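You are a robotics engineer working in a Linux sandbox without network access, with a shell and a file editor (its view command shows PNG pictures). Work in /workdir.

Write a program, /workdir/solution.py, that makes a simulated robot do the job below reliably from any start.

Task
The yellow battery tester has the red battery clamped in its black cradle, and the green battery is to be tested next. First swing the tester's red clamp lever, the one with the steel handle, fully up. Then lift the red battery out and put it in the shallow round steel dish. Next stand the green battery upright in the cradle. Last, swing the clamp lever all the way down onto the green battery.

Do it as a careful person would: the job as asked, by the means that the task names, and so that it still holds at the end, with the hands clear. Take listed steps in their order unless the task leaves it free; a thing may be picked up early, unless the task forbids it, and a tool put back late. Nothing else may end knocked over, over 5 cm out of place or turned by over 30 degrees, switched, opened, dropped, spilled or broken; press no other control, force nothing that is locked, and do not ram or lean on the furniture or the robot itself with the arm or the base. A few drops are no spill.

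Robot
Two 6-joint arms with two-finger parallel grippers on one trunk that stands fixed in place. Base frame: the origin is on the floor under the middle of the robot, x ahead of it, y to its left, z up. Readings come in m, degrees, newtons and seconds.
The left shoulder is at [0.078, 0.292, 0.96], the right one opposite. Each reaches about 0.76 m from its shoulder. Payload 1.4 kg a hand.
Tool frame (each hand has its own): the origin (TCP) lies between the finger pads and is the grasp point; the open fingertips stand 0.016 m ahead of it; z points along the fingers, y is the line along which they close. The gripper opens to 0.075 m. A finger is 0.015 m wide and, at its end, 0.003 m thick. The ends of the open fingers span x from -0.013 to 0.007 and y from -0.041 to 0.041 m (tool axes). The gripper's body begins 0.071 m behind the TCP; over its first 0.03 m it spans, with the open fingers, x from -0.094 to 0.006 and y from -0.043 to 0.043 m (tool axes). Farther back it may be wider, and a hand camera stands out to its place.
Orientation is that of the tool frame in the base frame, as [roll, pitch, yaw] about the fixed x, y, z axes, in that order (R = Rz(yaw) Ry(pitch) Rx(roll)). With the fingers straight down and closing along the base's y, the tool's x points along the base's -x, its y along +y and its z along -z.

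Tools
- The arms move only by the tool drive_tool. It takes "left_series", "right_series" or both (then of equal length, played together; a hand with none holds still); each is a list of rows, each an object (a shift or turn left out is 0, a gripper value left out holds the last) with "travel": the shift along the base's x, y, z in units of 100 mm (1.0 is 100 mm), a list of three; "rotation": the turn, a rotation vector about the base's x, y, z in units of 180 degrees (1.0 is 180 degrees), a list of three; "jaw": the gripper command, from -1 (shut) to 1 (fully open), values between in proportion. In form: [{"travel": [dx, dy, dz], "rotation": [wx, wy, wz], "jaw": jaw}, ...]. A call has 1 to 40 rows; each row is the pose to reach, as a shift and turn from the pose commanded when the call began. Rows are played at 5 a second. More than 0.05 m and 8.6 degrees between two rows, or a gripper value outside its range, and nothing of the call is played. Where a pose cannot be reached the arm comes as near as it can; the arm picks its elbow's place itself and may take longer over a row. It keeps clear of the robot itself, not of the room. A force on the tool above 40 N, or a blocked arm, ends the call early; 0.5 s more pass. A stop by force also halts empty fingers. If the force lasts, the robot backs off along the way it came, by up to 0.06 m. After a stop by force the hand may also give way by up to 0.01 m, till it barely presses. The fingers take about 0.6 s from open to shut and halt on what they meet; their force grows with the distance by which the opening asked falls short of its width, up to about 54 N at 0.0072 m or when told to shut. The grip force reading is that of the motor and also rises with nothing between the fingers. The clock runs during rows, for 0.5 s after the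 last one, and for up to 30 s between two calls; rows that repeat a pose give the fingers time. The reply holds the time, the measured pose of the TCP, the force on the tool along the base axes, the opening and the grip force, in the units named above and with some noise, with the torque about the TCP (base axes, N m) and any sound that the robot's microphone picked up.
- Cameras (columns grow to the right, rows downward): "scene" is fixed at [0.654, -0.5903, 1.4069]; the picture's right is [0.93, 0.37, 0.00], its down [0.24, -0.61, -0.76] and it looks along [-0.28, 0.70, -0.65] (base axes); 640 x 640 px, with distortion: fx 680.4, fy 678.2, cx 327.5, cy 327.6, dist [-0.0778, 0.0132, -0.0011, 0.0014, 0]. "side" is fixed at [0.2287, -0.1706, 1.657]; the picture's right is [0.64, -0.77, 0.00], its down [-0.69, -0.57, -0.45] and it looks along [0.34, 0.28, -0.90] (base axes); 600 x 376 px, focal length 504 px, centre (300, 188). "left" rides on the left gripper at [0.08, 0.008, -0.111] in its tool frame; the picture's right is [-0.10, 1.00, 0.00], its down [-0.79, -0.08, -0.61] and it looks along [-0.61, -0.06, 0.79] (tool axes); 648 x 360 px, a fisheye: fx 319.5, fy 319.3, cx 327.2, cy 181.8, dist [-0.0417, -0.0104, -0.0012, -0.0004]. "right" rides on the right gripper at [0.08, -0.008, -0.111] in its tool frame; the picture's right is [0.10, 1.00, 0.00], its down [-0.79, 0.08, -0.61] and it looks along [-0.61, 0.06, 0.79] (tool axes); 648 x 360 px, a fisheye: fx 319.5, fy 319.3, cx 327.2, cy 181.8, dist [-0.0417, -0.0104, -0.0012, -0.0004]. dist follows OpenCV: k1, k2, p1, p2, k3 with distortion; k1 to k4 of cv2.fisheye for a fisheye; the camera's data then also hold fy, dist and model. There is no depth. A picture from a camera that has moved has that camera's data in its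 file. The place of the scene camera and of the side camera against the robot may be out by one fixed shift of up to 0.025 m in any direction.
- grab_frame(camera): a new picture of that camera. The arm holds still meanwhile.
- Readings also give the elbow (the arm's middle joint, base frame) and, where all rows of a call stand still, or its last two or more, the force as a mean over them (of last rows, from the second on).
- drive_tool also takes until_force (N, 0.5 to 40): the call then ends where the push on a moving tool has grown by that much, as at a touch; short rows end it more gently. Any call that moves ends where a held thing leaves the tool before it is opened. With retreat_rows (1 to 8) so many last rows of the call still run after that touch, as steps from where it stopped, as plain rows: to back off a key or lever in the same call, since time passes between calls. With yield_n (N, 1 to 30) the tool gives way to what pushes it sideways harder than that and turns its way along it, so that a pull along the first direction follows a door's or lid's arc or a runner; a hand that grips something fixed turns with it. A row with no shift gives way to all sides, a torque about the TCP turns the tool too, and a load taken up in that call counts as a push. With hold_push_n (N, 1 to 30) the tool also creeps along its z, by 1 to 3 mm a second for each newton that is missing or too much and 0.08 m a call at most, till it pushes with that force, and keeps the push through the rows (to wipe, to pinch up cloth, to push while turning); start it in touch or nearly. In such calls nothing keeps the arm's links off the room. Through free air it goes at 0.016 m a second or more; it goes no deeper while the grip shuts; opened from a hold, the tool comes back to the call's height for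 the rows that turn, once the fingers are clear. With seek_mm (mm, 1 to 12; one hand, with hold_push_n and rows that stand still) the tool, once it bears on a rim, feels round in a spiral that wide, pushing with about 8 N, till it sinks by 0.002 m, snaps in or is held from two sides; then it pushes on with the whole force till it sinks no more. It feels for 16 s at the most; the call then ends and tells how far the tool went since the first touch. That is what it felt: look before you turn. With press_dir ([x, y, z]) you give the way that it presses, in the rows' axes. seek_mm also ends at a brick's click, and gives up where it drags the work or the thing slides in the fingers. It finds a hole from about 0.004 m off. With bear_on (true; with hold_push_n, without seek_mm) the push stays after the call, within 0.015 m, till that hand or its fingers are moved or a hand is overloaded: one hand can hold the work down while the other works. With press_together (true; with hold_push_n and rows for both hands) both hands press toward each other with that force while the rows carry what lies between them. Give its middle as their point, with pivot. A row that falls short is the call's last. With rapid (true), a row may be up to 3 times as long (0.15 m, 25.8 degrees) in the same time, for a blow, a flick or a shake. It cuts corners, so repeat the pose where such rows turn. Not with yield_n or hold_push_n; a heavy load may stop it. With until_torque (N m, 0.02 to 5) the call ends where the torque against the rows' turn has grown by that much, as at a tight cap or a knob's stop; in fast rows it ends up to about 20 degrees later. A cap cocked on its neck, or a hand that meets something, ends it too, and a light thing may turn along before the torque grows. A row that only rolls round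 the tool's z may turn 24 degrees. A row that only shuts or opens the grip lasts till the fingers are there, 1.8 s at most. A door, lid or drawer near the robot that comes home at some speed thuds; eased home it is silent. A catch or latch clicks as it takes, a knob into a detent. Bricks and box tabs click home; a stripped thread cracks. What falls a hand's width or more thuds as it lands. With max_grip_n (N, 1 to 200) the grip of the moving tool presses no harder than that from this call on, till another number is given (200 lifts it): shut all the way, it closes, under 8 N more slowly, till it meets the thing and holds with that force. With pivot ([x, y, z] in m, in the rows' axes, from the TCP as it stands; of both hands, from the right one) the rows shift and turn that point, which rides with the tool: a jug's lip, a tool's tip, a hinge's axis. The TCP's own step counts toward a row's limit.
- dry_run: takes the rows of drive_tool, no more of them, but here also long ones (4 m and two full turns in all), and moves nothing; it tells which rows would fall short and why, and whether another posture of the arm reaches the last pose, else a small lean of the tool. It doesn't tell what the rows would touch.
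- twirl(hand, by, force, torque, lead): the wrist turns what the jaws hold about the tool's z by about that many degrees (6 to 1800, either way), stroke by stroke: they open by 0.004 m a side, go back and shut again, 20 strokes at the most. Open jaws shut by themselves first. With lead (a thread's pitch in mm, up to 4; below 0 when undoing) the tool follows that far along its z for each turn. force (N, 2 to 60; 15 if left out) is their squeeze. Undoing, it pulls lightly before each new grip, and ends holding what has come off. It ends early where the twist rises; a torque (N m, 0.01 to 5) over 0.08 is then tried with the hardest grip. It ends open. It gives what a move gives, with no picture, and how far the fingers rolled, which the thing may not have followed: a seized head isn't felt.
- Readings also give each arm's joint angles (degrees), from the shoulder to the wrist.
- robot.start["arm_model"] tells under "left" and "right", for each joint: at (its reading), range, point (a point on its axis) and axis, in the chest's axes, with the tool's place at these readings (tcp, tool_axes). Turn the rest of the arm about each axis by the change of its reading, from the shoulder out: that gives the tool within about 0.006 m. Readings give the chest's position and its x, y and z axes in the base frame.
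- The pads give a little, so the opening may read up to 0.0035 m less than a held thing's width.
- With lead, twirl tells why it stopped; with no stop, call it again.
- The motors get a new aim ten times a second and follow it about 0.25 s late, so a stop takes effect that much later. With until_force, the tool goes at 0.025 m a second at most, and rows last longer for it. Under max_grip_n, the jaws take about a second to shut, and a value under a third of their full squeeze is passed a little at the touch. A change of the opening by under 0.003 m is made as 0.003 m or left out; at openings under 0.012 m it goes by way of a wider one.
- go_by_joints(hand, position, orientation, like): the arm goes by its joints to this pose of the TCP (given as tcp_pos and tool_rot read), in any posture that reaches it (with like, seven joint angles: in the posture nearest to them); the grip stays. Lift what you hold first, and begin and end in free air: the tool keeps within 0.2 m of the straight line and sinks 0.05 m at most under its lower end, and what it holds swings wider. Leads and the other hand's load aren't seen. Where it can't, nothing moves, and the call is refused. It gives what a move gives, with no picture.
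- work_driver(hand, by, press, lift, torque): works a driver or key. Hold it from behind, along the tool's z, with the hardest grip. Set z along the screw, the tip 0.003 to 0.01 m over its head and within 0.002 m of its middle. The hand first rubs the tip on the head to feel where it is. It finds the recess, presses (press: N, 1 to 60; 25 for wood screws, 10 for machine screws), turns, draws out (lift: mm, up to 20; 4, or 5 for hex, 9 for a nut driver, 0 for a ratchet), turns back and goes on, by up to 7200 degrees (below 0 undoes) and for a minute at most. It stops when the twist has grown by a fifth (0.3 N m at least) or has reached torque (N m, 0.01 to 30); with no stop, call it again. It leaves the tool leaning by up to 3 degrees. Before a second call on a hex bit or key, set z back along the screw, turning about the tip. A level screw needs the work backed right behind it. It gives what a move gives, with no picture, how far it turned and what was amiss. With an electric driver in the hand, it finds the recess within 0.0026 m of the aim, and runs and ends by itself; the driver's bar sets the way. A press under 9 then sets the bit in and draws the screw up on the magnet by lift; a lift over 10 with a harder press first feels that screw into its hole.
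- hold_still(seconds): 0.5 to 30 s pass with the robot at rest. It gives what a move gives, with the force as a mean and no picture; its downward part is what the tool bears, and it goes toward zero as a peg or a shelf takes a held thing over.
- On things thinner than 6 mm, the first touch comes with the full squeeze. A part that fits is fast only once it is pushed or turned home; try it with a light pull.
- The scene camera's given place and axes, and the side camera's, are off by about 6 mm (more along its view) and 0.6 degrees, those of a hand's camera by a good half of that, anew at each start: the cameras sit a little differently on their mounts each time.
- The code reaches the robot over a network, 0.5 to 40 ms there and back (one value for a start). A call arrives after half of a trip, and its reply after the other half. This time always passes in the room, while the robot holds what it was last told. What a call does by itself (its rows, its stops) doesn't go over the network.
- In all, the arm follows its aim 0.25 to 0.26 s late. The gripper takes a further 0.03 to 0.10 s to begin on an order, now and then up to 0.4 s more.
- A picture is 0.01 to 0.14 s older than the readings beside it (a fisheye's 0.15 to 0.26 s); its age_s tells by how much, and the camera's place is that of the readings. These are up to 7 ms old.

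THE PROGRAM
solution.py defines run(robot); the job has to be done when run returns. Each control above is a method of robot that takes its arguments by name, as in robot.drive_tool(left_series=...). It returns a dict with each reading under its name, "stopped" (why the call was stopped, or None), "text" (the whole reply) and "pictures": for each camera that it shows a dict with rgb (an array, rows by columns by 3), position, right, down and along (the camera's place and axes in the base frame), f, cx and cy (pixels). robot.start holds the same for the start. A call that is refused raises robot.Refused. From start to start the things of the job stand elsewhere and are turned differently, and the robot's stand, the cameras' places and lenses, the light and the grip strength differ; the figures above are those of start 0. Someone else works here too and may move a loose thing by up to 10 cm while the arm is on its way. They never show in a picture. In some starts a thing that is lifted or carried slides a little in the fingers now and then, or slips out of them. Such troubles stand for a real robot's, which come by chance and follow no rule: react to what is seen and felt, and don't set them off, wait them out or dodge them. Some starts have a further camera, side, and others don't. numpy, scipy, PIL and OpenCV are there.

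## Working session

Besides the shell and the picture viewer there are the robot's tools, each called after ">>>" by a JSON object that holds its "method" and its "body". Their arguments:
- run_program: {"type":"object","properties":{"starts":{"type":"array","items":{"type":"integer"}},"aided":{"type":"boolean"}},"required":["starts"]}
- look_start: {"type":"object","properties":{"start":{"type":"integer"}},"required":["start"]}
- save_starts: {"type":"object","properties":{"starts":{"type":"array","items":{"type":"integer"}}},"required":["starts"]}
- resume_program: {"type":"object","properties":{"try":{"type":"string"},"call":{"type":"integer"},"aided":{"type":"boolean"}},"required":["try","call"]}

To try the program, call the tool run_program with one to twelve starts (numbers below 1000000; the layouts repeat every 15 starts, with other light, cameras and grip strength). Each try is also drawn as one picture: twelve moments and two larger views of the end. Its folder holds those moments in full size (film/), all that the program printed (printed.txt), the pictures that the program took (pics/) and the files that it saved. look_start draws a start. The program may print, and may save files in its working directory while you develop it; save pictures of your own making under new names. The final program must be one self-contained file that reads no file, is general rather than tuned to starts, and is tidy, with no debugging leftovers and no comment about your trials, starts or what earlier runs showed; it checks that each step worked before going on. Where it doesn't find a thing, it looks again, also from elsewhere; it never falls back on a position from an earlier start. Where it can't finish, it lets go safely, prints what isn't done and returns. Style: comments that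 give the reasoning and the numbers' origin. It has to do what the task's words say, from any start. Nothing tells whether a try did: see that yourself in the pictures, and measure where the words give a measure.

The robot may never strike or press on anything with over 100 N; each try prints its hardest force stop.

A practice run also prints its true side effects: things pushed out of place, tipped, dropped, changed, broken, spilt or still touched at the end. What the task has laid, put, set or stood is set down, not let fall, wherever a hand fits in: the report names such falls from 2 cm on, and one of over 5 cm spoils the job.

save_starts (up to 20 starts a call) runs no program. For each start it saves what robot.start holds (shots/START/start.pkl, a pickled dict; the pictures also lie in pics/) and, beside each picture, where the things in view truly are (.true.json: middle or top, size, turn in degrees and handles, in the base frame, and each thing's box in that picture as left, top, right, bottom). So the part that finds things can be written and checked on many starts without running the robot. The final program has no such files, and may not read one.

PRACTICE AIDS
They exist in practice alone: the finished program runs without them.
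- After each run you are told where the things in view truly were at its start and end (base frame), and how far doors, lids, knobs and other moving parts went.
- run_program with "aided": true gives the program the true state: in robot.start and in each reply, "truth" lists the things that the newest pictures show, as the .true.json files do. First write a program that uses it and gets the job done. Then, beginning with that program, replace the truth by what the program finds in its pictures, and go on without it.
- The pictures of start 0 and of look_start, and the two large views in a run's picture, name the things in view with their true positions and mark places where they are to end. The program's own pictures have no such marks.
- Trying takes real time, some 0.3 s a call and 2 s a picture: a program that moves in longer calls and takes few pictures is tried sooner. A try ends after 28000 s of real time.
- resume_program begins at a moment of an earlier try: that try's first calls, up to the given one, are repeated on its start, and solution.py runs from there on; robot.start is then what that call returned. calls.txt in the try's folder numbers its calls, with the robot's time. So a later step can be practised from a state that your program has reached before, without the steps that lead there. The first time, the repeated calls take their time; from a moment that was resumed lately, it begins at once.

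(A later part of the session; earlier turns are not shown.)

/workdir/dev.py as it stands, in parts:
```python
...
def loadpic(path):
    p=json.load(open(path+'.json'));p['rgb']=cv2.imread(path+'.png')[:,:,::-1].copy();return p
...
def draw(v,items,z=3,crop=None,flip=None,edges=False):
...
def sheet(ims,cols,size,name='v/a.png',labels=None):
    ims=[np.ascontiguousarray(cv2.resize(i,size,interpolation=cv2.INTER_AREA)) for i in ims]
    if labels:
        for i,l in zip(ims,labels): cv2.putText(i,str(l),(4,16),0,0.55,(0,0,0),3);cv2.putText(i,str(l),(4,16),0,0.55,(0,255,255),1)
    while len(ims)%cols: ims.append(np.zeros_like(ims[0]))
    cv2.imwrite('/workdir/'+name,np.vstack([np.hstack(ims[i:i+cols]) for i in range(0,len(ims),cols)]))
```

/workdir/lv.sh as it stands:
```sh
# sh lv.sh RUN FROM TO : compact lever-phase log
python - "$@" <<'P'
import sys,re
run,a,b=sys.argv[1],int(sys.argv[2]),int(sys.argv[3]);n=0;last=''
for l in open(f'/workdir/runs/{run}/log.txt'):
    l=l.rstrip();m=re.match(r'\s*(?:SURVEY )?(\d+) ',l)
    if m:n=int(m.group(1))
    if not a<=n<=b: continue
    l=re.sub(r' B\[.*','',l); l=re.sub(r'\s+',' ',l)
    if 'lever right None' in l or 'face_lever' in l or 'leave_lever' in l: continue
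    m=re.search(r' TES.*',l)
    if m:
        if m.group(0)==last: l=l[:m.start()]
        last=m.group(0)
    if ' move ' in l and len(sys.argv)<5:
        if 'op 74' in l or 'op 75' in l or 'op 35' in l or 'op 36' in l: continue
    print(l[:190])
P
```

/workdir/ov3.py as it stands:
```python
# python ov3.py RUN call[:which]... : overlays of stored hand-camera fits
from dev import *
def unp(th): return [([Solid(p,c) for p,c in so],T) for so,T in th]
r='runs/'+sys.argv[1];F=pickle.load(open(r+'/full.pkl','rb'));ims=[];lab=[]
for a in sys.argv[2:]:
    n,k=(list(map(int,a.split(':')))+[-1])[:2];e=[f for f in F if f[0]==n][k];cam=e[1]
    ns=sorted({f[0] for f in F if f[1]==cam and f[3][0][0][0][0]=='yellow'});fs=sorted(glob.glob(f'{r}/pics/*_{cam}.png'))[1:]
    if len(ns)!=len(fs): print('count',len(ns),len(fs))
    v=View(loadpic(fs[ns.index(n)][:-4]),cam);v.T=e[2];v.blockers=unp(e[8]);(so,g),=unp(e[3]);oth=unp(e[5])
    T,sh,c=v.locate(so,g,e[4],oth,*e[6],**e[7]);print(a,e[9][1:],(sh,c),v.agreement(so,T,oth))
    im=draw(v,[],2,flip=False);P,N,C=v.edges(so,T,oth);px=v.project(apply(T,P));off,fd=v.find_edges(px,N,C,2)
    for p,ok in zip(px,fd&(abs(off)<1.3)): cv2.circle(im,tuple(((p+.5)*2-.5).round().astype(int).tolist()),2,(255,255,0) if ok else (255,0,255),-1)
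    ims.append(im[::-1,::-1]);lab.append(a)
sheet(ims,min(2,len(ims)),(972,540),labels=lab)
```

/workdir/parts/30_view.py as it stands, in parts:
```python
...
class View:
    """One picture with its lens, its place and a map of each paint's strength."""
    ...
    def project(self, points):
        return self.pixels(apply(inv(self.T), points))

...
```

>>> {"method": "run_program", "body": {"starts": [253,36,39,41,45,47], "aided": true}}

```text
start 253: the program ran to its end; ended at 2972 s after 698 calls; force stops 0; side effects: test cell tipped; picture: runs/036_start253/film.png
truly, at the start (base frame, m): battery tester contact arm middle [0.609, 0.111, 0.884], turned to 1.2 degrees (shut 0.0, open 100.0); torch battery middle [0.599, 0.111, 0.837], turned -90.0 degrees; steel parts dish middle [0.51, -0.11, 0.793], turned -90.0 degrees; torch battery middle [0.6, 0.23, 0.81], turned -90.0 degrees; battery tester cradle top [0.599, 0.111, 0.807], turned -90.0 degrees; dry ball bearing middle [0.65, -0.17, 0.787], turned -90.0 degrees; sanding block middle [0.64, -0.53, 0.797], turned -90.0 degrees; bearing packer lid middle [0.746, -0.275, 0.827], turned to -0.0 degrees (shut 0.0, open 100.0); bearing packer lever middle [0.748, -0.375, 0.876], turned to -0.0 degrees (shut 0.0, open 14.0); bearing packer middle [0.77, -0.32, 0.809], turned -90.0 degrees; battery tester test button middle [0.587, 0.027, 0.811], slid to -0.0 (shut 0.0, open 0.005); battery tester middle [0.62, 0.067, 0.826], turned -90.0 degrees; polishing pad middle [0.75, -0.53, 0.794]
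truly, at the end (base frame, m): battery tester contact arm middle [0.647, 0.114, 0.901], turned to 99.6 degrees (shut 0.0, open 100.0); torch battery middle [0.522, -0.108, 0.814], turned -117.0 degrees; steel parts dish middle [0.51, -0.11, 0.793], turned -90.0 degrees; torch battery middle [0.599, 0.106, 0.833], turned -92.0 degrees; battery tester cradle top [0.596, 0.116, 0.807], turned -92.0 degrees; combination spanner middle [0.61, 0.432, 0.783], turned -90.0 degrees
truly, parts that move: battery tester contact arm turns from 0 (shut) to 100 (open) degrees: 1.2 at the start, 1.1 to 99.8 on the way, 99.6 at the end; bearing packer lid turns from 0 (shut) to 100 (open) degrees: -0 at the start, -0 to -0 on the way, -0 at the end; bearing packer lever turns from 0 (shut) to 14 (open) degrees: -0 at the start, -0 to -0 on the way, -0 at the end; battery tester test button slides from 0 (shut) to 5 (open) mm: -0 at the start, -0 to -0 on the way, -0 at the end
ep: stand the green battery in the cradle
208 Step: stand the green battery in the cradle
222 Trouble: the green battery left the fingers
227 Step: stand the green battery in the cradle
256 Step: stand the green battery in the cradle
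282 Trouble: dropped on purpose
300 Step: stand the green battery in the cradle
302 Trouble: neither end of the green battery is to be seen
320 Step: stand the green battery in the cradle
322 Trouble: neither end of the green battery is to be seen
340 Step: stand the green battery in the cradle
342 Trouble: neither end of the green battery is to be seen
360 Step: stand the green battery in the cradle
362 Trouble: neither end of the green battery is to be seen
380 Step: stand the green battery in the cradle
382 Trouble: neither end of the green battery is to be seen
400 Step: stand the green battery in the cradle
402 Trouble: neither end of the green battery is to be seen
417 Step: stand the green battery in the cradle
420 Trouble: neither end of the green battery is to be seen
438 Step: stand the green battery in the cradle
440 Trouble: neither end of the green battery is to be seen
458 Step: stand the green battery in the cradle
460 Trouble: neither end of the green battery is to be seen
478 Step: stand the green battery in the cradle
480 Trouble: neither end of the green battery is to be seen
498 Step: stand the green battery in the cradle
500 Trouble: neither end of the green battery is to be seen
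518 Step: stand the green battery in the cradle
520 Trouble: neither end of the green battery is to be seen
538 Step: stand the green battery in the cradle
540 Trouble: neither end of the green battery is to be seen
558 Step: stand the green battery in the cradle
560 Trouble: neither end of the green battery is to be seen
578 Step: stand the green battery in the cradle
580 Trouble: neither end of the green battery is to be seen
598 Step: stand the green battery in the cradle
600 Trouble: neither end of the green battery is to be seen
618 Step: stand the green battery in the cradle
620 Trouble: neither end of the green battery is to be seen
638 Step: stand the green battery in the cradle
640 Trouble: neither end of the green battery is to be seen
658 Step: stand the green battery in the cradle
660 Trouble: neither end of the green battery is to be seen
678 Step: stand the green battery in the cradle
680 Trouble: neither end of the green battery is to be seen
698 Not done: stand the green battery in the cradle; swing the lever down

start 36: the program ran to its end; ended at 915 s after 319 calls; force stops 0; side effects: none; picture: runs/036_start36/film.png
truly, at the start (base frame, m): battery tester contact arm middle [0.459, 0.118, 0.884], turned to 1.1 degrees (shut 0.0, open 100.0); torch battery middle [0.449, 0.118, 0.837], turned -90.0 degrees; steel parts dish middle [0.287, -0.153, 0.793], turned 179.0 degrees; torch battery middle [0.376, 0.11, 0.81], turned 9.0 degrees; battery tester cradle top [0.45, 0.118, 0.807], turned -90.0 degrees; battery tester test button middle [0.437, 0.034, 0.811], slid to -0.0 (shut 0.0, open 0.005); new spark plug middle [0.56, 0.282, 0.829], turned -90.0 degrees; battery tester middle [0.471, 0.074, 0.826], turned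 -90.0 degrees; old spark plug middle [0.56, 0.372, 0.829], turned -90.0 degrees; cylinder head middle [0.56, 0.327, 0.799], turned -90.0 degrees; combination spanner middle [0.46, 0.439, 0.783], turned -90.0 degrees; dry ball bearing middle [0.5, -0.163, 0.787], turned -90.0 degrees; socket middle [0.58, 0.46, 0.797], turned -90.0 degrees; bearing packer lid middle [0.596, -0.268, 0.827], turned to -0.0 degrees (shut 0.0, open 100.0)
truly, at the end (base frame, m): battery tester contact arm middle [0.466, 0.118, 0.884], turned to 1.2 degrees (shut 0.0, open 100.0); torch battery middle [0.299, -0.149, 0.814], turned -153.0 degrees; steel parts dish middle [0.287, -0.153, 0.793], turned 179.0 degrees; torch battery middle [0.459, 0.116, 0.837], turned 156.0 degrees; battery tester cradle top [0.457, 0.118, 0.807], turned -91.0 degrees; combination spanner middle [0.46, 0.439, 0.783], turned -90.0 degrees; sanding block middle [0.49, -0.58, 0.797], turned -90.0 degrees; old spark plug middle [0.56, 0.372, 0.829], turned -90.0 degrees; bearing packer lever middle [0.598, -0.368, 0.876], turned to -0.0 degrees (shut 0.0, open 14.0); new spark plug middle [0.56, 0.282, 0.829], turned -90.0 degrees; cylinder head middle [0.56, 0.327, 0.799], turned -90.0 degrees; socket middle [0.58, 0.46, 0.797], turned -90.0 degrees; bearing packer lid middle [0.596, -0.268, 0.827], turned to -0.0 degrees (shut 0.0, open 100.0); dry ball bearing middle [0.5, -0.163, 0.787], turned -90.0 degrees; bearing packer middle [0.62, -0.313, 0.809], turned -90.0 degrees; polishing pad middle [0.6, -0.58, 0.794]
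truly, parts that move: battery tester contact arm turns from 0 (shut) to 100 (open) degrees: 1.1 at the start, 1.1 to 100 on the way, 1.2 at the end; battery tester test button slides from 0 (shut) to 5 (open) mm: -0 at the start, -0 to -0 on the way, -0 at the end; bearing packer lid turns from 0 (shut) to 100 (open) degrees: -0 at the start, -0 to -0 on the way, -0 at the end; bearing packer lever turns from 0 (shut) to 14 (open) degrees: -0 at the start, -0 to -0 on the way, -0 at the end
4 Step: swing the lever up
45 Step: swing the lever up
76 Step: put the red battery in the dish
90 Trouble: dropped on purpose
99 Step: put the red battery in the dish
126 Step: stand the green battery in the cradle
137 Trouble: the green battery left the fingers
141 Step: stand the green battery in the cradle
170 Trouble: dropped on purpose
189 Step: stand the green battery in the cradle
211 Trouble: dropped on purpose
220 Step: stand the green battery in the cradle
245 Step: stand the green battery in the cradle
286 Step: swing the lever down
319 Done: the red battery is in the dish, and the green one is clamped in the cradle.

start 39: the program ran to its end; ended at 740 s after 301 calls; force stops 0; side effects: none; picture: runs/036_start39/film.png
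truly, at the start (base frame, m): battery tester contact arm middle [0.559, 0.161, 0.884], turned to 1.2 degrees (shut 0.0, open 100.0); torch battery middle [0.549, 0.161, 0.837], turned -90.0 degrees; steel parts dish middle [0.46, -0.06, 0.793], turned -90.0 degrees; torch battery middle [0.55, 0.28, 0.81], turned -90.0 degrees; battery tester cradle top [0.549, 0.161, 0.807], turned -90.0 degrees; sanding block middle [0.59, -0.48, 0.797], turned -90.0 degrees; dry ball bearing middle [0.6, -0.12, 0.787], turned -90.0 degrees; bearing packer lever middle [0.698, -0.325, 0.876], turned to -0.0 degrees (shut 0.0, open 14.0); bearing packer lid middle [0.696, -0.225, 0.827], turned to -0.0 degrees (shut 0.0, open 100.0); bearing packer middle [0.72, -0.27, 0.809], turned -90.0 degrees; battery tester test button middle [0.537, 0.077, 0.811], slid to -0.0 (shut 0.0, open 0.005); polishing pad middle [0.7, -0.48, 0.794]; battery tester middle [0.57, 0.117, 0.826], turned -90.0 degrees; scouring pad middle [0.65, -0.59, 0.795]
truly, at the end (base frame, m): battery tester contact arm middle [0.558, 0.166, 0.884], turned to 1.1 degrees (shut 0.0, open 100.0); torch battery middle [0.463, -0.061, 0.814], turned -128.0 degrees; steel parts dish middle [0.46, -0.06, 0.793], turned -90.0 degrees; torch battery middle [0.547, 0.166, 0.837], turned -173.0 degrees; battery tester cradle top [0.549, 0.166, 0.807], turned -90.0 degrees; combination spanner middle [0.56, 0.482, 0.783], turned -90.0 degrees; sanding block middle [0.59, -0.48, 0.797], turned -90.0 degrees; old spark plug middle [0.66, 0.415, 0.829], turned -90.0 degrees; new spark plug middle [0.66, 0.325, 0.829], turned -90.0 degrees
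truly, parts that move: battery tester contact arm turns from 0 (shut) to 100 (open) degrees: 1.2 at the start, 0.8 to 100 on the way, 1.1 at the end; bearing packer lever turns from 0 (shut) to 14 (open) degrees: -0 at the start, -0 to -0 on the way, -0 at the end; bearing packer lid turns from 0 (shut) to 100 (open) degrees: -0 at the start, -0 to -0 on the way, -0 at the end; battery tester test button slides from 0 (shut) to 5 (open) mm: -0 at the start, -0 to -0 on the way, -0 at the end
4 Step: swing the lever up
42 Trouble: the fingers shut to 47 mm, which isn't the lever's width
50 Step: swing the lever up
87 Step: swing the lever up
118 Step: put the red battery in the dish
136 Trouble: dropped on purpose
145 Step: put the red battery in the dish
177 Step: stand the green battery in the cradle
196 Trouble: dropped on purpose
198 Step: stand the green battery in the cradle
226 Step: stand the green battery in the cradle
254 Trouble: dropped on purpose
257 Step: swing the lever down
301 Done: the red battery is in the dish, and the green one is clamped in the cradle.

start 41: the program ran to its end; ended at 976 s after 330 calls; force stops 0; side effects: none; picture: runs/036_start41/film.png
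truly, at the start (base frame, m): battery tester contact arm middle [0.509, 0.061, 0.884], turned to 1.2 degrees (shut 0.0, open 100.0); torch battery middle [0.499, 0.061, 0.837], turned -90.0 degrees; steel parts dish middle [0.41, -0.16, 0.793], turned -90.0 degrees; torch battery middle [0.5, 0.18, 0.81], turned -90.0 degrees; battery tester cradle top [0.499, 0.061, 0.807], turned -90.0 degrees; battery tester test button middle [0.487, -0.023, 0.811], slid to -0.0 (shut 0.0, open 0.005); battery tester middle [0.52, 0.017, 0.826], turned -90.0 degrees; new spark plug middle [0.61, 0.225, 0.829], turned -90.0 degrees; combination spanner middle [0.51, 0.382, 0.783], turned -90.0 degrees; dry ball bearing middle [0.55, -0.22, 0.787], turned -90.0 degrees; old spark plug middle [0.61, 0.315, 0.829], turned -90.0 degrees; cylinder head middle [0.61, 0.27, 0.799], turned -90.0 degrees
truly, at the end (base frame, m): battery tester contact arm middle [0.51, 0.064, 0.884], turned to 1.2 degrees (shut 0.0, open 100.0); torch battery middle [0.414, -0.159, 0.814], turned -112.0 degrees; steel parts dish middle [0.41, -0.16, 0.793], turned -90.0 degrees; torch battery middle [0.503, 0.064, 0.837], turned -131.0 degrees; battery tester cradle top [0.501, 0.064, 0.807], turned -90.0 degrees; combination spanner middle [0.51, 0.382, 0.783], turned -90.0 degrees; old spark plug middle [0.61, 0.315, 0.829], turned -90.0 degrees; socket middle [0.63, 0.46, 0.797], turned -90.0 degrees; cylinder head middle [0.61, 0.27, 0.799], turned -90.0 degrees; new spark plug middle [0.61, 0.225, 0.829], turned -90.0 degrees
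truly, parts that move: battery tester contact arm turns from 0 (shut) to 100 (open) degrees: 1.2 at the start, 1.1 to 100 on the way, 1.2 at the end; battery tester test button slides from 0 (shut) to 5 (open) mm: -0 at the start, -0 to -0 on the way, -0 at the end; bearing packer lever turns from 0 (shut) to 14 (open) degrees: -0 at the start, -0 to -0 on the way, -0 at the end; bearing packer lid turns from 0 (shut) to 100 (open) degrees: -0 at the start, -0 to -0 on the way, -0 at the end
5 Step: swing the lever up
46 Step: swing the lever up
77 Step: put the red battery in the dish
91 Trouble: dropped on purpose
105 Step: put the red battery in the dish
132 Step: stand the green battery in the cradle
142 Trouble: the green battery left the fingers
146 Step: stand the green battery in the cradle
179 Trouble: dropped on purpose
201 Step: stand the green battery in the cradle
201 Trouble: no hand can get at the green battery
219 Step: stand the green battery in the cradle
247 Trouble: dropped on purpose
255 Step: stand the green battery in the cradle
283 Step: swing the lever down
330 Done: the red battery is in the dish, and the green one is clamped in the cradle.

start 45: the program ran to its end; ended at 600 s after 259 calls; force stops 0; side effects: none; picture: runs/036_start45/film.png
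truly, at the start (base frame, m): battery tester contact arm middle [0.609, 0.074, 0.884], turned to 1.2 degrees (shut 0.0, open 100.0); torch battery middle [0.6, 0.074, 0.837], turned -90.0 degrees; steel parts dish middle [0.511, -0.183, 0.793], turned -167.0 degrees; torch battery middle [0.601, 0.168, 0.81], turned -99.0 degrees; battery tester cradle top [0.6, 0.074, 0.807], turned -90.0 degrees; battery tester test button middle [0.587, -0.01, 0.811], slid to -0.0 (shut 0.0, open 0.005); battery tester middle [0.621, 0.03, 0.826], turned -90.0 degrees
truly, at the end (base frame, m): battery tester contact arm middle [0.608, 0.081, 0.884], turned to 1.1 degrees (shut 0.0, open 100.0); torch battery middle [0.521, -0.18, 0.814], turned -94.0 degrees; steel parts dish middle [0.511, -0.183, 0.793], turned -167.0 degrees; torch battery middle [0.596, 0.081, 0.837], turned -146.0 degrees; battery tester cradle top [0.598, 0.081, 0.807], turned -89.0 degrees; combination spanner middle [0.61, 0.395, 0.783], turned -90.0 degrees
truly, parts that move: battery tester contact arm turns from 0 (shut) to 100 (open) degrees: 1.2 at the start, 0.8 to 100 on the way, 1.1 at the end; battery tester test button slides from 0 (shut) to 5 (open) mm: -0 at the start, -0 to -0 on the way, -0 at the end; bearing packer lid turns from 0 (shut) to 100 (open) degrees: -0 at the start, -0 to -0 on the way, -0 at the end; bearing packer lever turns from 0 (shut) to 14 (open) degrees: -0 at the start, -0 to -0 on the way, -0 at the end
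4 Step: swing the lever up
57 Step: swing the lever up
118 Step: put the red battery in the dish
137 Trouble: dropped on purpose
140 Step: put the red battery in the dish
167 Step: stand the green battery in the cradle
193 Trouble: dropped on purpose
195 Step: swing the lever down
243 Step: swing the lever down
259 Done: the red battery is in the dish, and the green one is clamped in the cradle.

start 47: the program ran to its end; ended at 602 s after 269 calls; force stops 0; side effects: none; picture: runs/036_start47/film.png
truly, at the start (base frame, m): battery tester contact arm middle [0.559, -0.039, 0.884], turned to 1.2 degrees (shut 0.0, open 100.0); torch battery middle [0.549, -0.039, 0.837], turned -90.0 degrees; steel parts dish middle [0.46, -0.26, 0.793], turned -90.0 degrees; torch battery middle [0.55, 0.08, 0.81], turned -90.0 degrees; battery tester cradle top [0.549, -0.039, 0.807], turned -90.0 degrees; battery tester test button middle [0.537, -0.123, 0.811], slid to -0.0 (shut 0.0, open 0.005); battery tester middle [0.57, -0.083, 0.826], turned -90.0 degrees; dry ball bearing middle [0.6, -0.32, 0.787], turned -90.0 degrees; combination spanner middle [0.56, 0.282, 0.783], turned -90.0 degrees
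truly, at the end (base frame, m): battery tester contact arm middle [0.554, -0.031, 0.884], turned to 1.2 degrees (shut 0.0, open 100.0); torch battery middle [0.467, -0.262, 0.814], turned -113.0 degrees; steel parts dish middle [0.46, -0.26, 0.793], turned -90.0 degrees; torch battery middle [0.546, -0.03, 0.837], turned -40.0 degrees; battery tester cradle top [0.545, -0.031, 0.807], turned -89.0 degrees; combination spanner middle [0.56, 0.282, 0.783], turned -90.0 degrees; dry ball bearing middle [0.6, -0.32, 0.787], turned -90.0 degrees
truly, parts that move: battery tester contact arm turns from 0 (shut) to 100 (open) degrees: 1.2 at the start, 0.8 to 100 on the way, 1.2 at the end; battery tester test button slides from 0 (shut) to 5 (open) mm: -0 at the start, -0 to -0 on the way, -0 at the end; bearing packer lid turns from 0 (shut) to 100 (open) degrees: -0 at the start, -0 to -0 on the way, -0 at the end; bearing packer lever turns from 0 (shut) to 14 (open) degrees: -0 at the start, -0 to -0 on the way, -0 at the end
4 Step: swing the lever up
63 Step: swing the lever up
124 Step: put the red battery in the dish
139 Trouble: dropped on purpose
142 Step: put the red battery in the dish
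167 Step: stand the green battery in the cradle
176 Trouble: the green battery left the fingers
180 Step: stand the green battery in the cradle
202 Trouble: dropped on purpose
205 Step: swing the lever down
269 Done: the red battery is in the dish, and the green one is clamped in the cradle.
```

```bash
cd /workdir; awk '/DROP green/{c++} c>=1' runs/036_start253/log.txt | grep -v " move \|dish \|loc red\|s.* red \[\|lever " | sed 's/LEV [0-9.]* //; s/TES \[[^]]*\] [-0-9.]* t0//; s/B\[0.52[^]]*\] t0//; s/np.float64//g; s/array//g' | cut -c1-190 | head -60; grep -c DROP runs/036_start253/log.txt
```

```text
DROP green [-1.4  6.5 47. ]
## Trouble: dropped on purpose
 > withdraw []
     284 scene loc tester sh 0.99 n 196 d [-0.   0.5 -0. ] [-0.  0.  0.]   B[0.599, 0.106, 0.833] t68
     284 scene loc green sh 0.13 n 4 d [0.4 0.6 0. ] [-0.  0. -0.] 
     find_cells scene green [(([-11.7,   1.9,  37.7]), (-0.08), (0.75))]
     284 scene loc green sh 0.14 n 6 d [-1.2 -2.1 -0.3] [-0.3  0.1 -0. ] 
     285 side loc green sh 0.18 n 6 d [ 0.4 -0.4 -0. ] [-0.  -0.1  0. ] 
     find_cells side green [(([ 2.9, -9.3, 53.5]), (0.43), (0.83))]
     285 side loc green sh 0.08 n 3 d [-2.   0.9 -0.3] [0.1 0.2 0. ] 
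     287 left loc tester sh 0.82 n 97 d [ 1.3 -9.9 -5.4] [-0.3 -0.5 -2. ]    B[0.599, 0.106, 0.833] t68
     288 left loc green sh 0.07 n 3 d [-0.  -0.4  0.1] [-0.  0.  0.] 
     find_cells left green [(([ 2.2, -8. , 53.3]), (0.38), (0.87))]
     288 left loc green sh 0.15 n 7 d [-0.8  4.  -2.4] [0.4 0.1 0. ] 
     290 right loc tester sh 0.97 n 64 d [ 2.5  2.1 -2.7] [0.4 0.3 0.1]    B[0.599, 0.106, 0.833] t68
     291 right loc green sh 0.30 n 3 d [-0.5  0.4 -0. ] [0. 0. 0.] 
     find_cells right green [(([-5. , -7.9, 59.2]), (0.38), (0.57))]
     291 right loc green sh 0.12 n 1 d [-1.4  1.3 -0. ] [0.1 0.1 0. ] 
     293 left loc tester sh 0.00 n 0 d [0. 0. 0.] [0. 0. 0.]    B[0.599, 0.106, 0.833] t68
     294 left loc green sh 0.00 n 0 d [0. 0. 0.] [0. 0. 0.] 
     find_cells left green []
     294 left loc green sh 0.00 n 0 d [0. 0. 0.] [0. 0. 0.] 
     296 right loc tester sh 0.00 n 0 d [0. 0. 0.] [0. 0. 0.]   B[0.599, 0.106, 0.833] t68
     297 right loc green sh 0.00 n 0 d [0. 0. 0.] [0. 0. 0.] 
     find_cells right green []
     297 right loc green sh 0.00 n 0 d [0. 0. 0.] [0. 0. 0.] 
     299 left loc tester sh 0.94 n 110 d [10.4  7.9 -3.8] [ 2.1 -2.1  0.4]    B[0.599, 0.106, 0.833] t68
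     300 left loc green sh 0.30 n 12 d [-0.6 -0.3 -0.1] [ 0. -0.  0.] 
     find_cells left green [(([ 2. , -6.4, 53.3]), (0.38), (0.89))]
     300 left loc green sh 0.21 n 9 d [-2.1  0.5 -2.5] [0.  0.1 0. ] 
   TESTER off home [-3.9  5. ] -2.2
## Step: stand the green battery in the cradle
 > find_plus ['green']
     302 left loc tester sh 0.98 n 245 d [-3.5 -4.   6.2] [-0.8 -0.1 -0.5]    B[0.599, 0.106, 0.833] t68
     302 left loc green sh 0.99 n 98 d [ 0.7 -1.   0. ] [2.9 0.7 1. ] 
## Trouble: neither end of the green battery is to be seen
 > withdraw []
     304 scene loc tester sh 1.00 n 193 d [ 0.  0. -0.] [-0.  0. -0.]   B[0.599, 0.106, 0.833] t68
     304 scene loc green sh 0.17 n 5 d [0.4 0.6 0. ] [-0.  0. -0.] 
     find_cells scene green [(([  4.6, -17.1,  57.5]), (0.68), (0.8))]
     304 scene loc green sh 0.88 n 37 d [-0.3 -0.1 -0.3] [-0.4 -0.1 -0.3] 
     305 side loc green sh 0.19 n 6 d [ 0.6 -0.7 -0.1] [-0.  -0.1  0. ] 
     find_cells side green [(([ 2.8, -9.4, 53.5]), (0.43), (0.83))]
     305 side loc green sh 1.00 n 41 d [ 0.2 -1.3 -0.7] [-0.4 -0.   0.1] 
     307 left loc tester sh 0.97 n 104 d [ 0.2 -6.6 -4.7] [-2.3  0.4  0.3]    B[0.599, 0.106, 0.833] t68
     308 left loc green sh 0.09 n 4 d [-0.1 -0.  -0.1] [-0.  0.  0.] 
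     find_cells left green [(([ 2.7, -8. , 52.9]), (0.38), (0.86))]
     308 left loc green sh 0.95 n 56 d [ 0.3 -0.8 -0.6] [-0.7 -0.1 -0. ] 
     310 right loc tester sh 0.93 n 63 d [ 1.2  1.  -0.8] [ 0.  -0.3 -0. ]    B[0.599, 0.106, 0.833] t68
     311 right loc green sh 0.44 n 4 d [-0.4  0.4  0. ] [-0. -0.  0.] 
     find_cells right green [(([-2. , -8.9, 67. ]), (-0.03), (0.62))]
     311 right loc green sh 1.00 n 16 d [ 1.  -1.6 -1. ] [-0.  -0.  -0.1] 
     313 left loc tester sh 0.00 n 0 d [0. 0. 0.] [0. 0. 0.]    B[0.599, 0.106, 0.833] t68
     314 left loc green sh 0.00 n 0 d [0. 0. 0.] [0. 0. 0.] 
     find_cells left green []
     314 left loc green sh 0.00 n 0 d [0. 0. 0.] [ 0.  0. -0.] 
     316 right loc tester sh 0.00 n 0 d [0. 0. 0.] [0. 0. 0.]   B[0.599, 0.106, 0.833] t68
     317 right loc green sh 0.00 n 0 d [0. 0. 0.] [0. 0. 0.] 
     find_cells right green []
     317 right loc green sh 0.00 n 0 d [0. 0. 0.] [ 0.  0. -0.] 
2
```

```bash
cd /workdir && for s in 36 39 41 45 47 253; do echo == $s; grep -h "DROP\|^SURVEY\|grip chosen\|## Tr" runs/036_start$s/log.txt | sed 's/tester \[[^]]*\] [-0-9.]* //; s/np.float64//g; s/array//g; s/dish .*//' | cut -c1-150 | awk '/DROP/{f=1} f' | head -22; done; sh lv.sh 036_start39 34 50 | tail -22
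```

```text
== 36
DROP red [-12.7   6.5  45.1]
## Trouble: dropped on purpose
SURVEY 99 lev 98.1 {'red': (([ 4.7, -1.4, 60.3]), 25), 'green': (([-72.6, -12.6,  29.4]), 1)} 
 grip chosen left ((30, (-10.692981509614217)),) cpu 54
SURVEY 126 lev 98.1 {'red': (([-142.9, -275.9,   33.4]), 1), 'green': (([-73.2, -13.2,  29.4]), 1)} 
 grip chosen left ((45, (-32.43893791742925)),) cpu 68
## Trouble: the green battery left the fingers
SURVEY 141 lev 98.3 {'red': (([-144. , -275.5,   33.5]), 1), 'green': (([-101. ,  -88.7,   16.6]), 90)} 
 grip chosen right ((-32, 0),) cpu 85
DROP green [-16.   -0.9  52.1]
## Trouble: dropped on purpose
SURVEY 189 lev 98.3 {'red': (([-143.9, -276. ,   33.6]), 2), 'green': (([ 2. , -1. , 59.4]), 43)} 
 grip chosen left ((20, 0),) cpu 129
DROP green [-10.6  -4.3  54.9]
## Trouble: dropped on purpose
SURVEY 220 lev 98.2 {'red': (([-144. , -276.9,   33.6]), 2), 'green': (([ 3.5, -0.6, 60.2]), 24)} 
 grip chosen left ((45, (-10.402268970337158)),) cpu 161
SURVEY 245 lev 98.4 {'red': (([-142.8, -278.6,   33.6]), 2), 'green': (([-104.1,   28.8,   16.8]), 91)} 
 grip chosen left ((-32, 0),) cpu 187
SURVEY 286 lev 98.2 {'red': (([-143. , -279.1,   33.6]), 2), 'green': (([ 1.3, -1.9, 56.1]), 0)} 
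SURVEY 319 lev 1.0 {'red': (([-155.3, -269.9,   33.6]), 2), 'green': (([ 0.9, -2. , 56.2]), 0)} 
== 39
DROP red [-8.1  2.4 50.4]
## Trouble: dropped on purpose
SURVEY 145 lev 98.1 {'red': (([ 3.8, -2.2, 60.2]), 24), 'green': (([-13. , 119.9,  29.2]), 0)} 
 grip chosen left ((30, (-14.84013859012269)),) cpu 54
SURVEY 177 lev 98.3 {'red': (([ -90.3, -226.1,   33.3]), 1), 'green': (([-15.7, 119.8,  29.2]), 0)} 
 grip chosen left ((45, (-0.8893182103447721)),) cpu 67
DROP green [ 5.  -8.7 50.4]
## Trouble: dropped on purpose
SURVEY 198 lev 98.4 {'red': (([ -90.3, -226. ,   33.4]), 1), 'green': (([-9.1, 67.4, 17.6]), 92)} 
 grip chosen left ((45, 180),) cpu 90
SURVEY 226 lev 98.3 {'red': (([ -90.2, -226.1,   33.5]), 1), 'green': (([-101. ,   23.7,   16.6]), 90)} 
 grip chosen left ((-27, 0),) cpu 108
DROP green [-2.8  4.3 52.1]
## Trouble: dropped on purpose
SURVEY 257 lev 98.4 {'red': (([ -90.9, -224.7,   33.5]), 1), 'green': (([-1.3,  0.4, 56.9]), 0)} 
SURVEY 301 lev 1.3 {'red': (([ -85.1, -228.5,   33.5]), 2), 'green': (([-1.4,  0.2, 56.9]), 0)} 
== 41
DROP red [-4.1 -7.5 51.6]
## Trouble: dropped on purpose
SURVEY 105 lev 96.9 {'red': (([ 7.9,  3. , 59.8]), 19), 'green': (([ -5.7, 118.8,  29.4]), 1)} 
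 grip chosen left ((38, (-25.87532477217145)),) cpu 57
SURVEY 132 lev 97.3 {'red': (([ -42.3, -240.9,   33.6]), 2), 'green': (([-24.3, 110. ,  29.4]), 1)} 
 grip chosen left ((50, (-13.099293322152162)),) cpu 69
## Trouble: the green battery left the fingers
SURVEY 146 lev 97.3 {'red': (([ -42.2, -240.8,   33.6]), 2), 'green': (([-26.2, 108.3,  29.3]), 1)} 
 grip chosen left ((50, (-13.309403997586493)),) cpu 81
DROP green [ 2.1 -9.1 52.8]
## Trouble: dropped on purpose
SURVEY 201 lev 97.4 {'red': (([ -42.6, -240.4,   33.7]), 2), 'green': (([-9.8, 12.9, 59.5]), 43)} 
## Trouble: no hand can get at the green battery
SURVEY 219 lev 97.4 {'red': (([ -42.7, -240.4,   33.7]), 2), 'green': (([-9.8, 12.8, 59.5]), 43)} 
 grip chosen left ((-12, 180),) cpu 158
 grip chosen left ((45, 180),) cpu 164
DROP green [ 6.6 13.2 45.6]
## Trouble: dropped on purpose
SURVEY 255 lev 98.0 {'red': (([ -40.9, -242. ,   33.7]), 2), 'green': (([ 8.6, 16.3, 68.5]), 1)} 
 grip chosen left ((45, (-23.77926111263326)),) cpu 186
SURVEY 283 lev 97.8 {'red': (([ -41.4, -242.2,   33.7]), 2), 'green': (([ 2.4, -0.4, 56.5]), 0)} 
SURVEY 330 lev 1.4 {'red': (([ -86.9, -224.8,   33.7]), 2), 'green': (([ 1.8, -1. , 56.3]), 0)} 
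== 45
DROP red [ 0.2  5.2 49.5]
## Trouble: dropped on purpose
SURVEY 140 lev 98.3 {'red': (([ 2.4,  1.4, 55.9]), 0), 'green': (([ -7.2, 107.8,  16.9]), 89)} 
 grip chosen right ((54, (19.359179232637665)),) cpu 34
SURVEY 167 lev 98.2 {'red': (([ -78.4, -253. ,   33.3]), 1), 'green': (([ -9.9, 109.2,  16.7]), 89)} 
 grip chosen left ((45, (-15.009968534962077)),) cpu 50
DROP green [-9.1 -5.3 49. ]
## Trouble: dropped on purpose
SURVEY 195 lev 98.5 {'red': (([ -77.7, -254. ,   33.5]), 1), 'green': (([-2.1, -1. , 56.4]), 0)} 
SURVEY 243 lev 15.0 {'red': (([ -76.3, -262.2,   33.7]), 2), 'green': (([-2.2, -0.7, 56.5]), 0)} 
SURVEY 259 lev 0.7 {'red': (([ -79.8, -261.2,   33.8]), 3), 'green': (([-2.1, -1. , 56.3]), 0)} 
== 47
DROP red [ -6.8 -10.7  46. ]
## Trouble: dropped on purpose
SURVEY 142 lev 99.2 {'red': (([-10.1,  -8.7,  68.5]), 1), 'green': (([ -7.1, 121.5,  29.6]), 2)} 
 grip chosen right ((45, (27.41790769013327)),) cpu 42
SURVEY 167 lev 99.3 {'red': (([ -85.3, -222.3,   33.2]), 1), 'green': (([ -7. , 121.5,  29.6]), 2)} 
 grip chosen left ((50, (-23.626003130838864)),) cpu 53
## Trouble: the green battery left the fingers
SURVEY 180 lev 99.3 {'red': (([ -85. , -222.4,   33.6]), 2), 'green': (([ -7.8, 123.8,  29.4]), 1)} 
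 grip chosen left ((50, (-23.42804398174036)),) cpu 64
DROP green [-6.4 -8.9 50.1]
## Trouble: dropped on purpose
SURVEY 205 lev 99.2 {'red': (([ -84.9, -222.5,   33.7]), 2), 'green': (([ 1.3,  1.5, 56.4]), 0)} 
SURVEY 269 lev 1.1 {'red': (([ -80.9, -230.6,   33.8]), 3), 'green': (([ 1.4,  1. , 56. ]), 0)} 
== 253
DROP red [-8.5 -2.  53.7]
## Trouble: dropped on purpose
SURVEY 136 lev 98.1 {'red': (([ 3.6,  1.5, 60.3]), 25), 'green': (([  5.4, 116.2,  29.3]), 1)} 
 grip chosen left ((30, (-20.439818808733914)),) cpu 65
SURVEY 162 lev 98.7 {'red': (([ -64.7, -228.2,   33.3]), 1), 'green': (([  0.1, 114.2,  29.3]), 1)} 
 grip chosen left ((45, (-8.876530521793551)),) cpu 72
## Trouble: the green battery left the fingers
SURVEY 176 lev 98.6 {'red': (([ -64.2, -228.2,   33.2]), 0), 'green': (([58.2, 75.6, 16.6]), 90)} 
 grip chosen left ((45, 0),) cpu 105
SURVEY 208 lev 98.6 {'red': (([ -64. , -228.2,   33.3]), 1), 'green': (([-85.1, 100.2,  16.4]), 90)} 
 grip chosen left ((-27, 0),) cpu 117
## Trouble: the green battery left the fingers
SURVEY 227 lev 98.7 {'red': (([ -63.9, -228.3,   33.4]), 1), 'green': (([-83.2, 101.7,  16.5]), 90)} 
 grip chosen left ((45, 0),) cpu 151
SURVEY 256 lev 98.6 {'red': (([ -63.9, -228.3,   33.5]), 1), 'green': (([-86.7, 100.6,  16.7]), 89)} 
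 grip chosen left ((-27, 0),) cpu 160
DROP green [-1.4  6.5 47. ]
## Trouble: dropped on purpose
SURVEY 300 lev 98.7 {'red': (([ -63.8, -228.7,   33.6]), 2), 'green': (([ 2.1, -6.5, 53.2]), 68)} 
## Trouble: neither end of the green battery is to be seen
SURVEY 320 lev 98.7 {'red': (([ -63.6, -228.8,   33.7]), 2), 'green': (([ 3.4, -8.3, 52.1]), 71)} 
## Trouble: neither end of the green battery is to be seen
 39 t91 l move [ 5.4 17.3 123.5] err [-0.3 -1.6 -0.9] [-0. 0.1 -0.1] F [1. 1. 2.] My 0.05 op 63.6 str
 40 left loc tester sh 0.73 n 182 d [-1.3 -1. -0.5] [-0.6 -0. -0.2] LEV 1.2
 41 t93 l move [ 9.5 0.5 113.2] err [ 0.7 0.6 -0.3] [0.3 0.1 0. ] F [-1. 1. 1.] My 0.01 op 63.6 str
 42 grip 47.3 F 52.1
## Trouble: the fingers shut to 47 mm, which isn't the lever's width
 > withdraw []
 44 t98 l move [ 5.7 34.9 143.7] err [0.9 0.4 0.5] [ 0.2 -0.2 -0.1] F [ 2. -0. -1.] My -0.04 op 73.3 str
 45 t100 r move [-19.7 -52.1 39.3] err [ 2.9 -0. 3.9] [ 0.3 -0.4 -0.2] F [1. 0. 1.] My 0.02 op 0.0 str
 46 t102 r move [-40.8 -75.6 73.3] err [-2.1 -1.8 -5.6] [-0.4 0.5 -0.2] F [5. 5. 0.] My 0.05 op 0.0 str
 47 t110 l move [-235.4 292.2 251.1] err [-1. 0. 1.1] [ 0.3 -0.6 0.3] F [-0. -1. -3.] My -0.04 op 73.3 str
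 49 t122 r move [-371. -537.8 247.3] err [-0.9 -1. -2.7] [ 0.2 0.6 -0.1] F [-2. 2. -3.] My -0.06 op 0.0 str
 50 scene loc tester sh 1.00 n 281 d [-0.9 -0.3 -0.1] [-0. 0. 0.2] LEV 1.2
 50 lever scene [2.28, 0.84] LEV 1.2
 50 scene loc red sh 1.00 n 39 d [-0.6 0.2 0.4] [ 0. 0.1 -0. ]
 50 scene loc green sh 0.00 n 0 d [0. 0. 0.] [0. 0. 0.]
 find_cells scene green [(array([ 29.4, 119.5, 30.8]), np.float64(1.0), np.float64(1.08))]
 50 scene loc green sh 1.00 n 70 d [ 0.1 -0. 0.3] [ 0.1 -0. -0. ]
 50 dish scene [-117. -201.8 0. ] 0.72
SURVEY 50 tester [527.6 169.3 780. ] 9.5 lev 2.3 {'red': (array([-0.6, 0.3, 56.5]), 0), 'green': (array([ 28.8, 120.5, 29.2]), 0)} dish [-117. -201.8 0. ] cpu 15
 TESTER off home [-7.6 -4.3] 9.9
## Step: swing the lever up
 > work_catch [1]
```

```bash
cd /workdir && awk '/Step: put the red/{c++} c==1' runs/036_start45/log.txt | sed 's/LEV [0-9.]* //; s/TES \[[^]]*\] [-0-9.]* t0//; s/np.float64//g; s/array//g; s/ F \[.*op/ op/' | cut -c1-170 | head -32; grep -n "t8[0-9]\|t9[0-9]" runs/036_start45/log.txt | grep "B\[" | head -2 | cut -c1-220; sh lv.sh 036_start39 12 41 x | tail -22; python ov3.py 036_start39 38 40 2>&1 | tail -3
```

```text
## Step: put the red battery in the dish
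 grip chosen right ((54, (19.44420179556206)),) cpu 28
   120 t285 r move [-46.4 -16.3 106.2] err [-0.5  0.9  1.8] [ 0.4 -0.3  0.2] op 75.2 str 
     121 right loc tester sh 0.91 n 159 d [ 2.5 -7.2  0. ] [-1.  -0.1 -0.5]   B[0.602, 0.072, 0.837] t0 B[0.601, 0.168, 0.81] t0
     121 right loc red sh 0.88 n 83 d [-0.8  0.   0.3] [-0. -0.  0.] 
 > pick ['red']
   122 t287 r move [-23.4  -7.7  88.6] err [0.5 1.  1.6] [ 0.2 -0.6 -0.2] op 64.8 str 
     123 right loc tester sh 0.99 n 202 d [-0.2  0.4  0.1] [-0.2 -0.  -0.2]   B[0.602, 0.072, 0.837] t0 B[0.601, 0.168, 0.81] t0
     123 right loc red sh 0.98 n 128 d [-1.5 -0.7  0.1] [-0.2  0.9  0. ] 
   124 t289 r move [-1.7 -1.2 69.4] err [ 0.8 -0.2 -0.1] [-0.1 -0.  -0.2] op 64.8 str 
     125 right loc tester sh 0.94 n 242 d [-0.7  0.4  0.2] [ 0.3 -0.   0.3]   B[0.602, 0.072, 0.837] t0 B[0.601, 0.168, 0.81] t0
     125 right loc red sh 0.89 n 130 d [ 0.9  0.3 -0.7] [-0.2  0.4 -0. ] 
   126 t291 r move [-2.8 -3.1 63.4] err [-1.3 -2.5 -5.4] [-0.6  0.3 -0.1] op 64.8 str 
   127 t292 r move [-2.  -0.2 69.2] err [-0.5  0.4  0.4] [0.1 0.2 0.2] op 64.8 str 
   128 grip 32.8 F 53.8
   129 t296 r move [-2.   1.2 93.7] err [ 0.2  1.3 -1.6] [0.1 0.1 0.2] op 32.8 str 
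     130 right loc tester sh 0.98 n 137 d [0.3 1.5 1.3] [-0.1 -0.2 -0.3]   B[0.602, 0.072, 0.861] t0 B[0.601, 0.168, 0.81] t0
     130 right loc red sh 0.77 n 98 d [2.1 0.6 2.1] [ 0.7 -1.1 -0.1] 
     held [ 7.8 -0.2  8.6] axis [-0.807, -0.005, -0.591] foot [-0.   0.6 51.9] lean 0.8
   131 t297 r move [-1.7  2.5 92.7] err [-0.1 -1.6  2.7] [-0.  -0.1  0. ] op 32.8 str 
   132 t298 r move [-2.8  4.1 85.7] err [-1.2 -0.  -4.3] [-0.3  0.2  0.1] op 32.8 str 
   133 t300 r move [-0.1  3.  94. ] err [ 1.5 -1.2  4. ] [ 0.   0.1 -0.1] op 32.8 str 
   134 t301 r move [-2.4  4.7 93.3] err [-0.7  0.6  3.3] [ 0.3 -0.2  0. ] op 32.8 str 
   135 t302 r move [-1.1  3.1 89.1] err [ 0.5 -1.  -0.9] [ 0.1 -0.1 -0.1] op 32.8 str 
DROP red [ 0.2  5.2 49.5]
   137 t306 r move [-36.5  -9.7 128.4] err [ 1.1  1.  -1.1] [0.3 0.  0.3] op 75.2 str 
## Trouble: dropped on purpose
 > withdraw []
   139 t318 r move [-347.2 -500.6  247.9] err [ 2.   0.1 -2.1] [0.4 0.7 0.2] op 75.2 str 
     140 scene loc tester sh 0.99 n 256 d [ 0.  -0.9  0. ] [ 0. -0.  0.]  B[0.605, 0.072, 0.837] t0 B[0.601, 0.168, 0.81] t0
     140 lever scene [98.35, 0.88]  B[0.605, 0.072, 0.837] t0 B[0.601, 0.168, 0.81] t0
     140 scene loc red sh 1.00 n 56 d [ 2.5  1.4 -0.2] [-0.   0.1 -0. ] 
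 TESTER off home [-6.7 -4. ] 9.7
 24 left loc tester sh 0.96 n 223 d [-6.7 -7.6 3.7] [-2. -0.1 0.2] LEV 1.2 TES [0.571, 0.117, 0.826] -81.0 t0
 24 lever left [1.91, 0.83] LEV 1.2
 > hold_tester []
 26 t75 r move [ -71.3 -112.8 167. ] err [1.2 1.7 1.1] [ 0.3 -0.2 0. ] F [-3. -4. -2.] My -0.01 op 75.0 str
 27 right loc tester sh 0.97 n 190 d [17.5 8.6 21.6] [ 3.4 -2.2 0.3] LEV 1.2
 28 t78 r move [-51.7 -87.3 110.9] err [-1.6 -0.4 0.4] [0.1 0.3 0.1] F [-5. -3. 0.] My 0.04 op 75.0 str
 29 right loc tester sh 0.97 n 245 d [-0.7 -0. 0.6] [ 0. -0. -0.1] LEV 1.2
 30 t79 r move [-31.8 -66. 72.4] err [ 0.1 -0.5 0.2] [ 0.2 0.1 -0.1] F [-4. -4. 1.] My 0.04 op 0.0 str
 31 right loc tester sh 0.98 n 295 d [-0.9 0.9 1.6] [-0. 0. -0.1] LEV 1.2
 32 t81 r move [-22.9 -54.9 46.6] err [-0.1 -0.2 0.5] [-0.2 0.1 -0.1] F [-5. -4. 2.] My 0.11 op 0.0 str
 33 right loc tester sh 0.95 n 315 d [-0.5 0.6 0.4] [-0. 0. -0.1] LEV 1.2
 34 t83 r move [-21.9 -54.8 38.9] err [0.8 0.1 2.8] [ 0.1 -0.1 -0. ] F [-2. -2. 2.] My 0.11 op 0.0 str [ 0.1 0.2 0.2 -0.3 0. 0. ]
 35 t84 r move [-23. -54. 36.8] err [-1.2 0.6 -2.1] [-0. 0.2 0.1] F [1. 0. 7.] My 0.09 op 0.0 str [0.2 2.1 1.1 2.7 0.4 0. ]
 36 t85 r move [-22.7 -52.3 35.3] err [-0. 1.7 -1.5] [ 0.5 -0.7 0.1] F [-2. -3. 8.] My 0.11 op 0.0 str [0.4 3.8 1.8 5.9 0.7 0. ]
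 37 t89 l move [ 3.4 35.4 133.3] err [-0.6 1. -0.2] [0.5 0.4 0.3] F [-5. -2. -0.] My 0.05 op 63.6 str
 38 left loc tester sh 0.90 n 210 d [ 0.3 -1.5 3. ] [-0.8 0.3 0.5] LEV 1.2
 > take_lever []
 target tilt 60 yaw -82
 39 t91 l move [ 5.4 17.3 123.5] err [-0.3 -1.6 -0.9] [-0. 0.1 -0.1] F [1. 1. 2.] My 0.05 op 63.6 str
 40 left loc tester sh 0.73 n 182 d [-1.3 -1. -0.5] [-0.6 -0. -0.2] LEV 1.2
 41 t93 l move [ 9.5 0.5 113.2] err [ 0.7 0.6 -0.3] [0.3 0.1 0. ] F [-1. 1. 1.] My 0.01 op 63.6 str
38 (0.8974358974358975, 210) (0.8974358974358975, 210) 0.7825989208633094
40 (0.7338709677419355, 182) (0.7338709677419355, 182) 0.7550741785746792
```

```bash
cd /workdir && grep -n "green" runs/036_start45/log.txt | sed 's/np.float64//g; s/array//g; s/tester \[[^]]*\] [-0-9.]* //' | cut -c1-170 | head -26; echo; for r in 033_start45 027_start45; do grep "^SURVEY" runs/$r/log.txt | head -4| sed "s/.*'green'//" | cut -c1-60; done; for r in runs/028_* runs/033_* runs/036_*; do echo $r $(grep "^SURVEY" $r/log.txt | head -3| sed "s/.*'green': (array(\[[^]]*\]), \([0-9]*\)).*/\1/"); done | awk '$2>10||$3>10||$4>10'; ls runs/036_start45/pics | grep scene.png | tr '\n' ' '
```

```text
8:     4 scene loc green sh 0.00 n 0 d [0. 0. 0.] [0. 0. 0.] 
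9:     find_cells scene green [(([ 0.7, 95.8, 28. ]), (1.0), (1.07))]
11:SURVEY 4 lev 0.7 {'red': (([-0.3, -0.3, 56.2]), 0), 'green': (([ 1.5, 94.2, 29.3]), 1)} dish [ -86.6 -259.     0. ] cpu 5
82:     57 scene loc green sh 0.00 n 0 d [0. 0. 0.] [0. 0. 0.] 
83:     find_cells scene green [(([30.8, 92.6, 28.3]), (1.0), (1.04))]
84:     57 scene loc green sh 0.96 n 68 d [-0.   0.3 -0.2] [ 0.3 -0.   0. ] 
86:SURVEY 57 lev 13.2 {'red': (([-0.4, -0.3, 55.8]), 0), 'green': (([31.3, 91.2, 29.3]), 1)} dish [-125.1 -237.6    0. ] cpu 15
178:     118 scene loc green sh 0.00 n 0 d [0. 0. 0.] [0. 0. 0.] 
179:     find_cells scene green [(([ -7.3, 106.7,  20.2]), (1.0), (0.71)), (([ 8. , 77.4, 45.3]), (1.0), (0.64))]
180:     118 scene loc green sh 1.00 n 17 d [-0.5 -0.2  0. ] [ 0.1 -0.2 -0. ] 
182:SURVEY 118 lev 98.1 {'red': (([-0.4, -0.3, 56.1]), 0), 'green': (([-1.8, 96. , 29.4]), 1)} dish [ -86.9 -257.7    0. ] cpu 27
216:     140 scene loc green sh 0.00 n 0 d [0. 0. 0.] [0. 0. 0.] 
217:     find_cells scene green [(([-14.8, 121.6,   5.6]), (0.02), (0.71)), (([ 5.9, 94.2, 31.3]), (0.01), (0.57))]
218:     140 scene loc green sh 0.89 n 16 d [-0.2  0.1  0.2] [ 0.1 -0.3 -0. ] 
220:SURVEY 140 lev 98.3 {'red': (([ 2.4,  1.4, 55.9]), 0), 'green': (([ -7.2, 107.8,  16.9]), 89)} dish [ -87.1 -256.7    0. ] cpu 33
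264:     167 scene loc green sh 0.00 n 0 d [0. 0. 0.] [0. 0. 0.] 
265:     find_cells scene green [(([ -8.2, 106.8,  21. ]), (1.0), (0.7)), (([-0. , 91.4, 31.3]), (0.01), (0.71))]
266:     167 scene loc green sh 1.00 n 17 d [-0.1  0.2  0.3] [-0.   0.  -0.4] 
268:SURVEY 167 lev 98.2 {'red': (([ -78.4, -253. ,   33.3]), 1), 'green': (([ -9.9, 109.2,  16.7]), 89)} dish [ -86.9 -257.2    0. ] cpu 45
270:## Step: stand the green battery in the cradle
271: > find_plus ['green']
274:     169 left loc green sh 0.57 n 65 d [-10.5 -10.2  31. ] [-14.9  -8.    1.6] 
275:     find_cells left green [(([-11.9,  81.3,  38.6]), (1.0), (0.9))]
279:     171 left loc green sh 0.97 n 133 d [ 9.6 16.4 -9.8] [ 2.6 -2.3 -0.1] 
280: > pick ['green']
283:     173 left loc green sh 0.92 n 154 d [-0.6  0.7  0.3] [ 0.1 -0.3 -0. ] 

: (array([ 1.5, 94.3, 29.3]), 1)} dish [ -86.6 -259.     0. 
: (array([39.4, 88.7, 29.3]), 1)} dish [-128.4 -234.2    0. 
: (array([-4.8, 95.3, 29.3]), 1)} dish [ -84.5 -260.2    0. 
: (array([-4.1, 95.5, 29.3]), 1)} dish [ -85.  -259.4    0. 
: (array([ 1.5, 94.2, 29.3]), 1)} dish [ -86.6 -259.     0. 
: (array([36.6, 89.2, 29.3]), 1)} dish [-128.  -235.6    0. 
: (array([-4.6, 98. , 29.3]), 1)} dish [ -89.1 -258.     0. 
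: (array([-2. , 97.6, 29.3]), 1)} dish [ -89.  -257.9    0. 
000_scene.png 005_scene.png 030_scene.png 074_scene.png 092_scene.png 107_scene.png 123_scene.png 141_scene.png 144_scene.png 169_scene.png 185_scene.png 198_scene.png 228_scene.png 246_scene.png 263_scene.png 279_scene.png 296_scene.png 
```

```bash
cd /workdir && python -c "
from dev import *
r='runs/036_start45/pics/';ims=[];fs=['005_scene','123_scene','144_scene','169_scene']
for f in fs:
    v=View(loadpic(r+f),'scene'); c=v.project(np.array([[.601,.14,.83]]))[0]; h=60
    ims.append(draw(v,[],4,crop=(c[0]-h,c[1]-h,c[0]+h,c[1]+h)))
sheet(ims,4,(400,400),labels=fs)"
```

```text
(no output)
```

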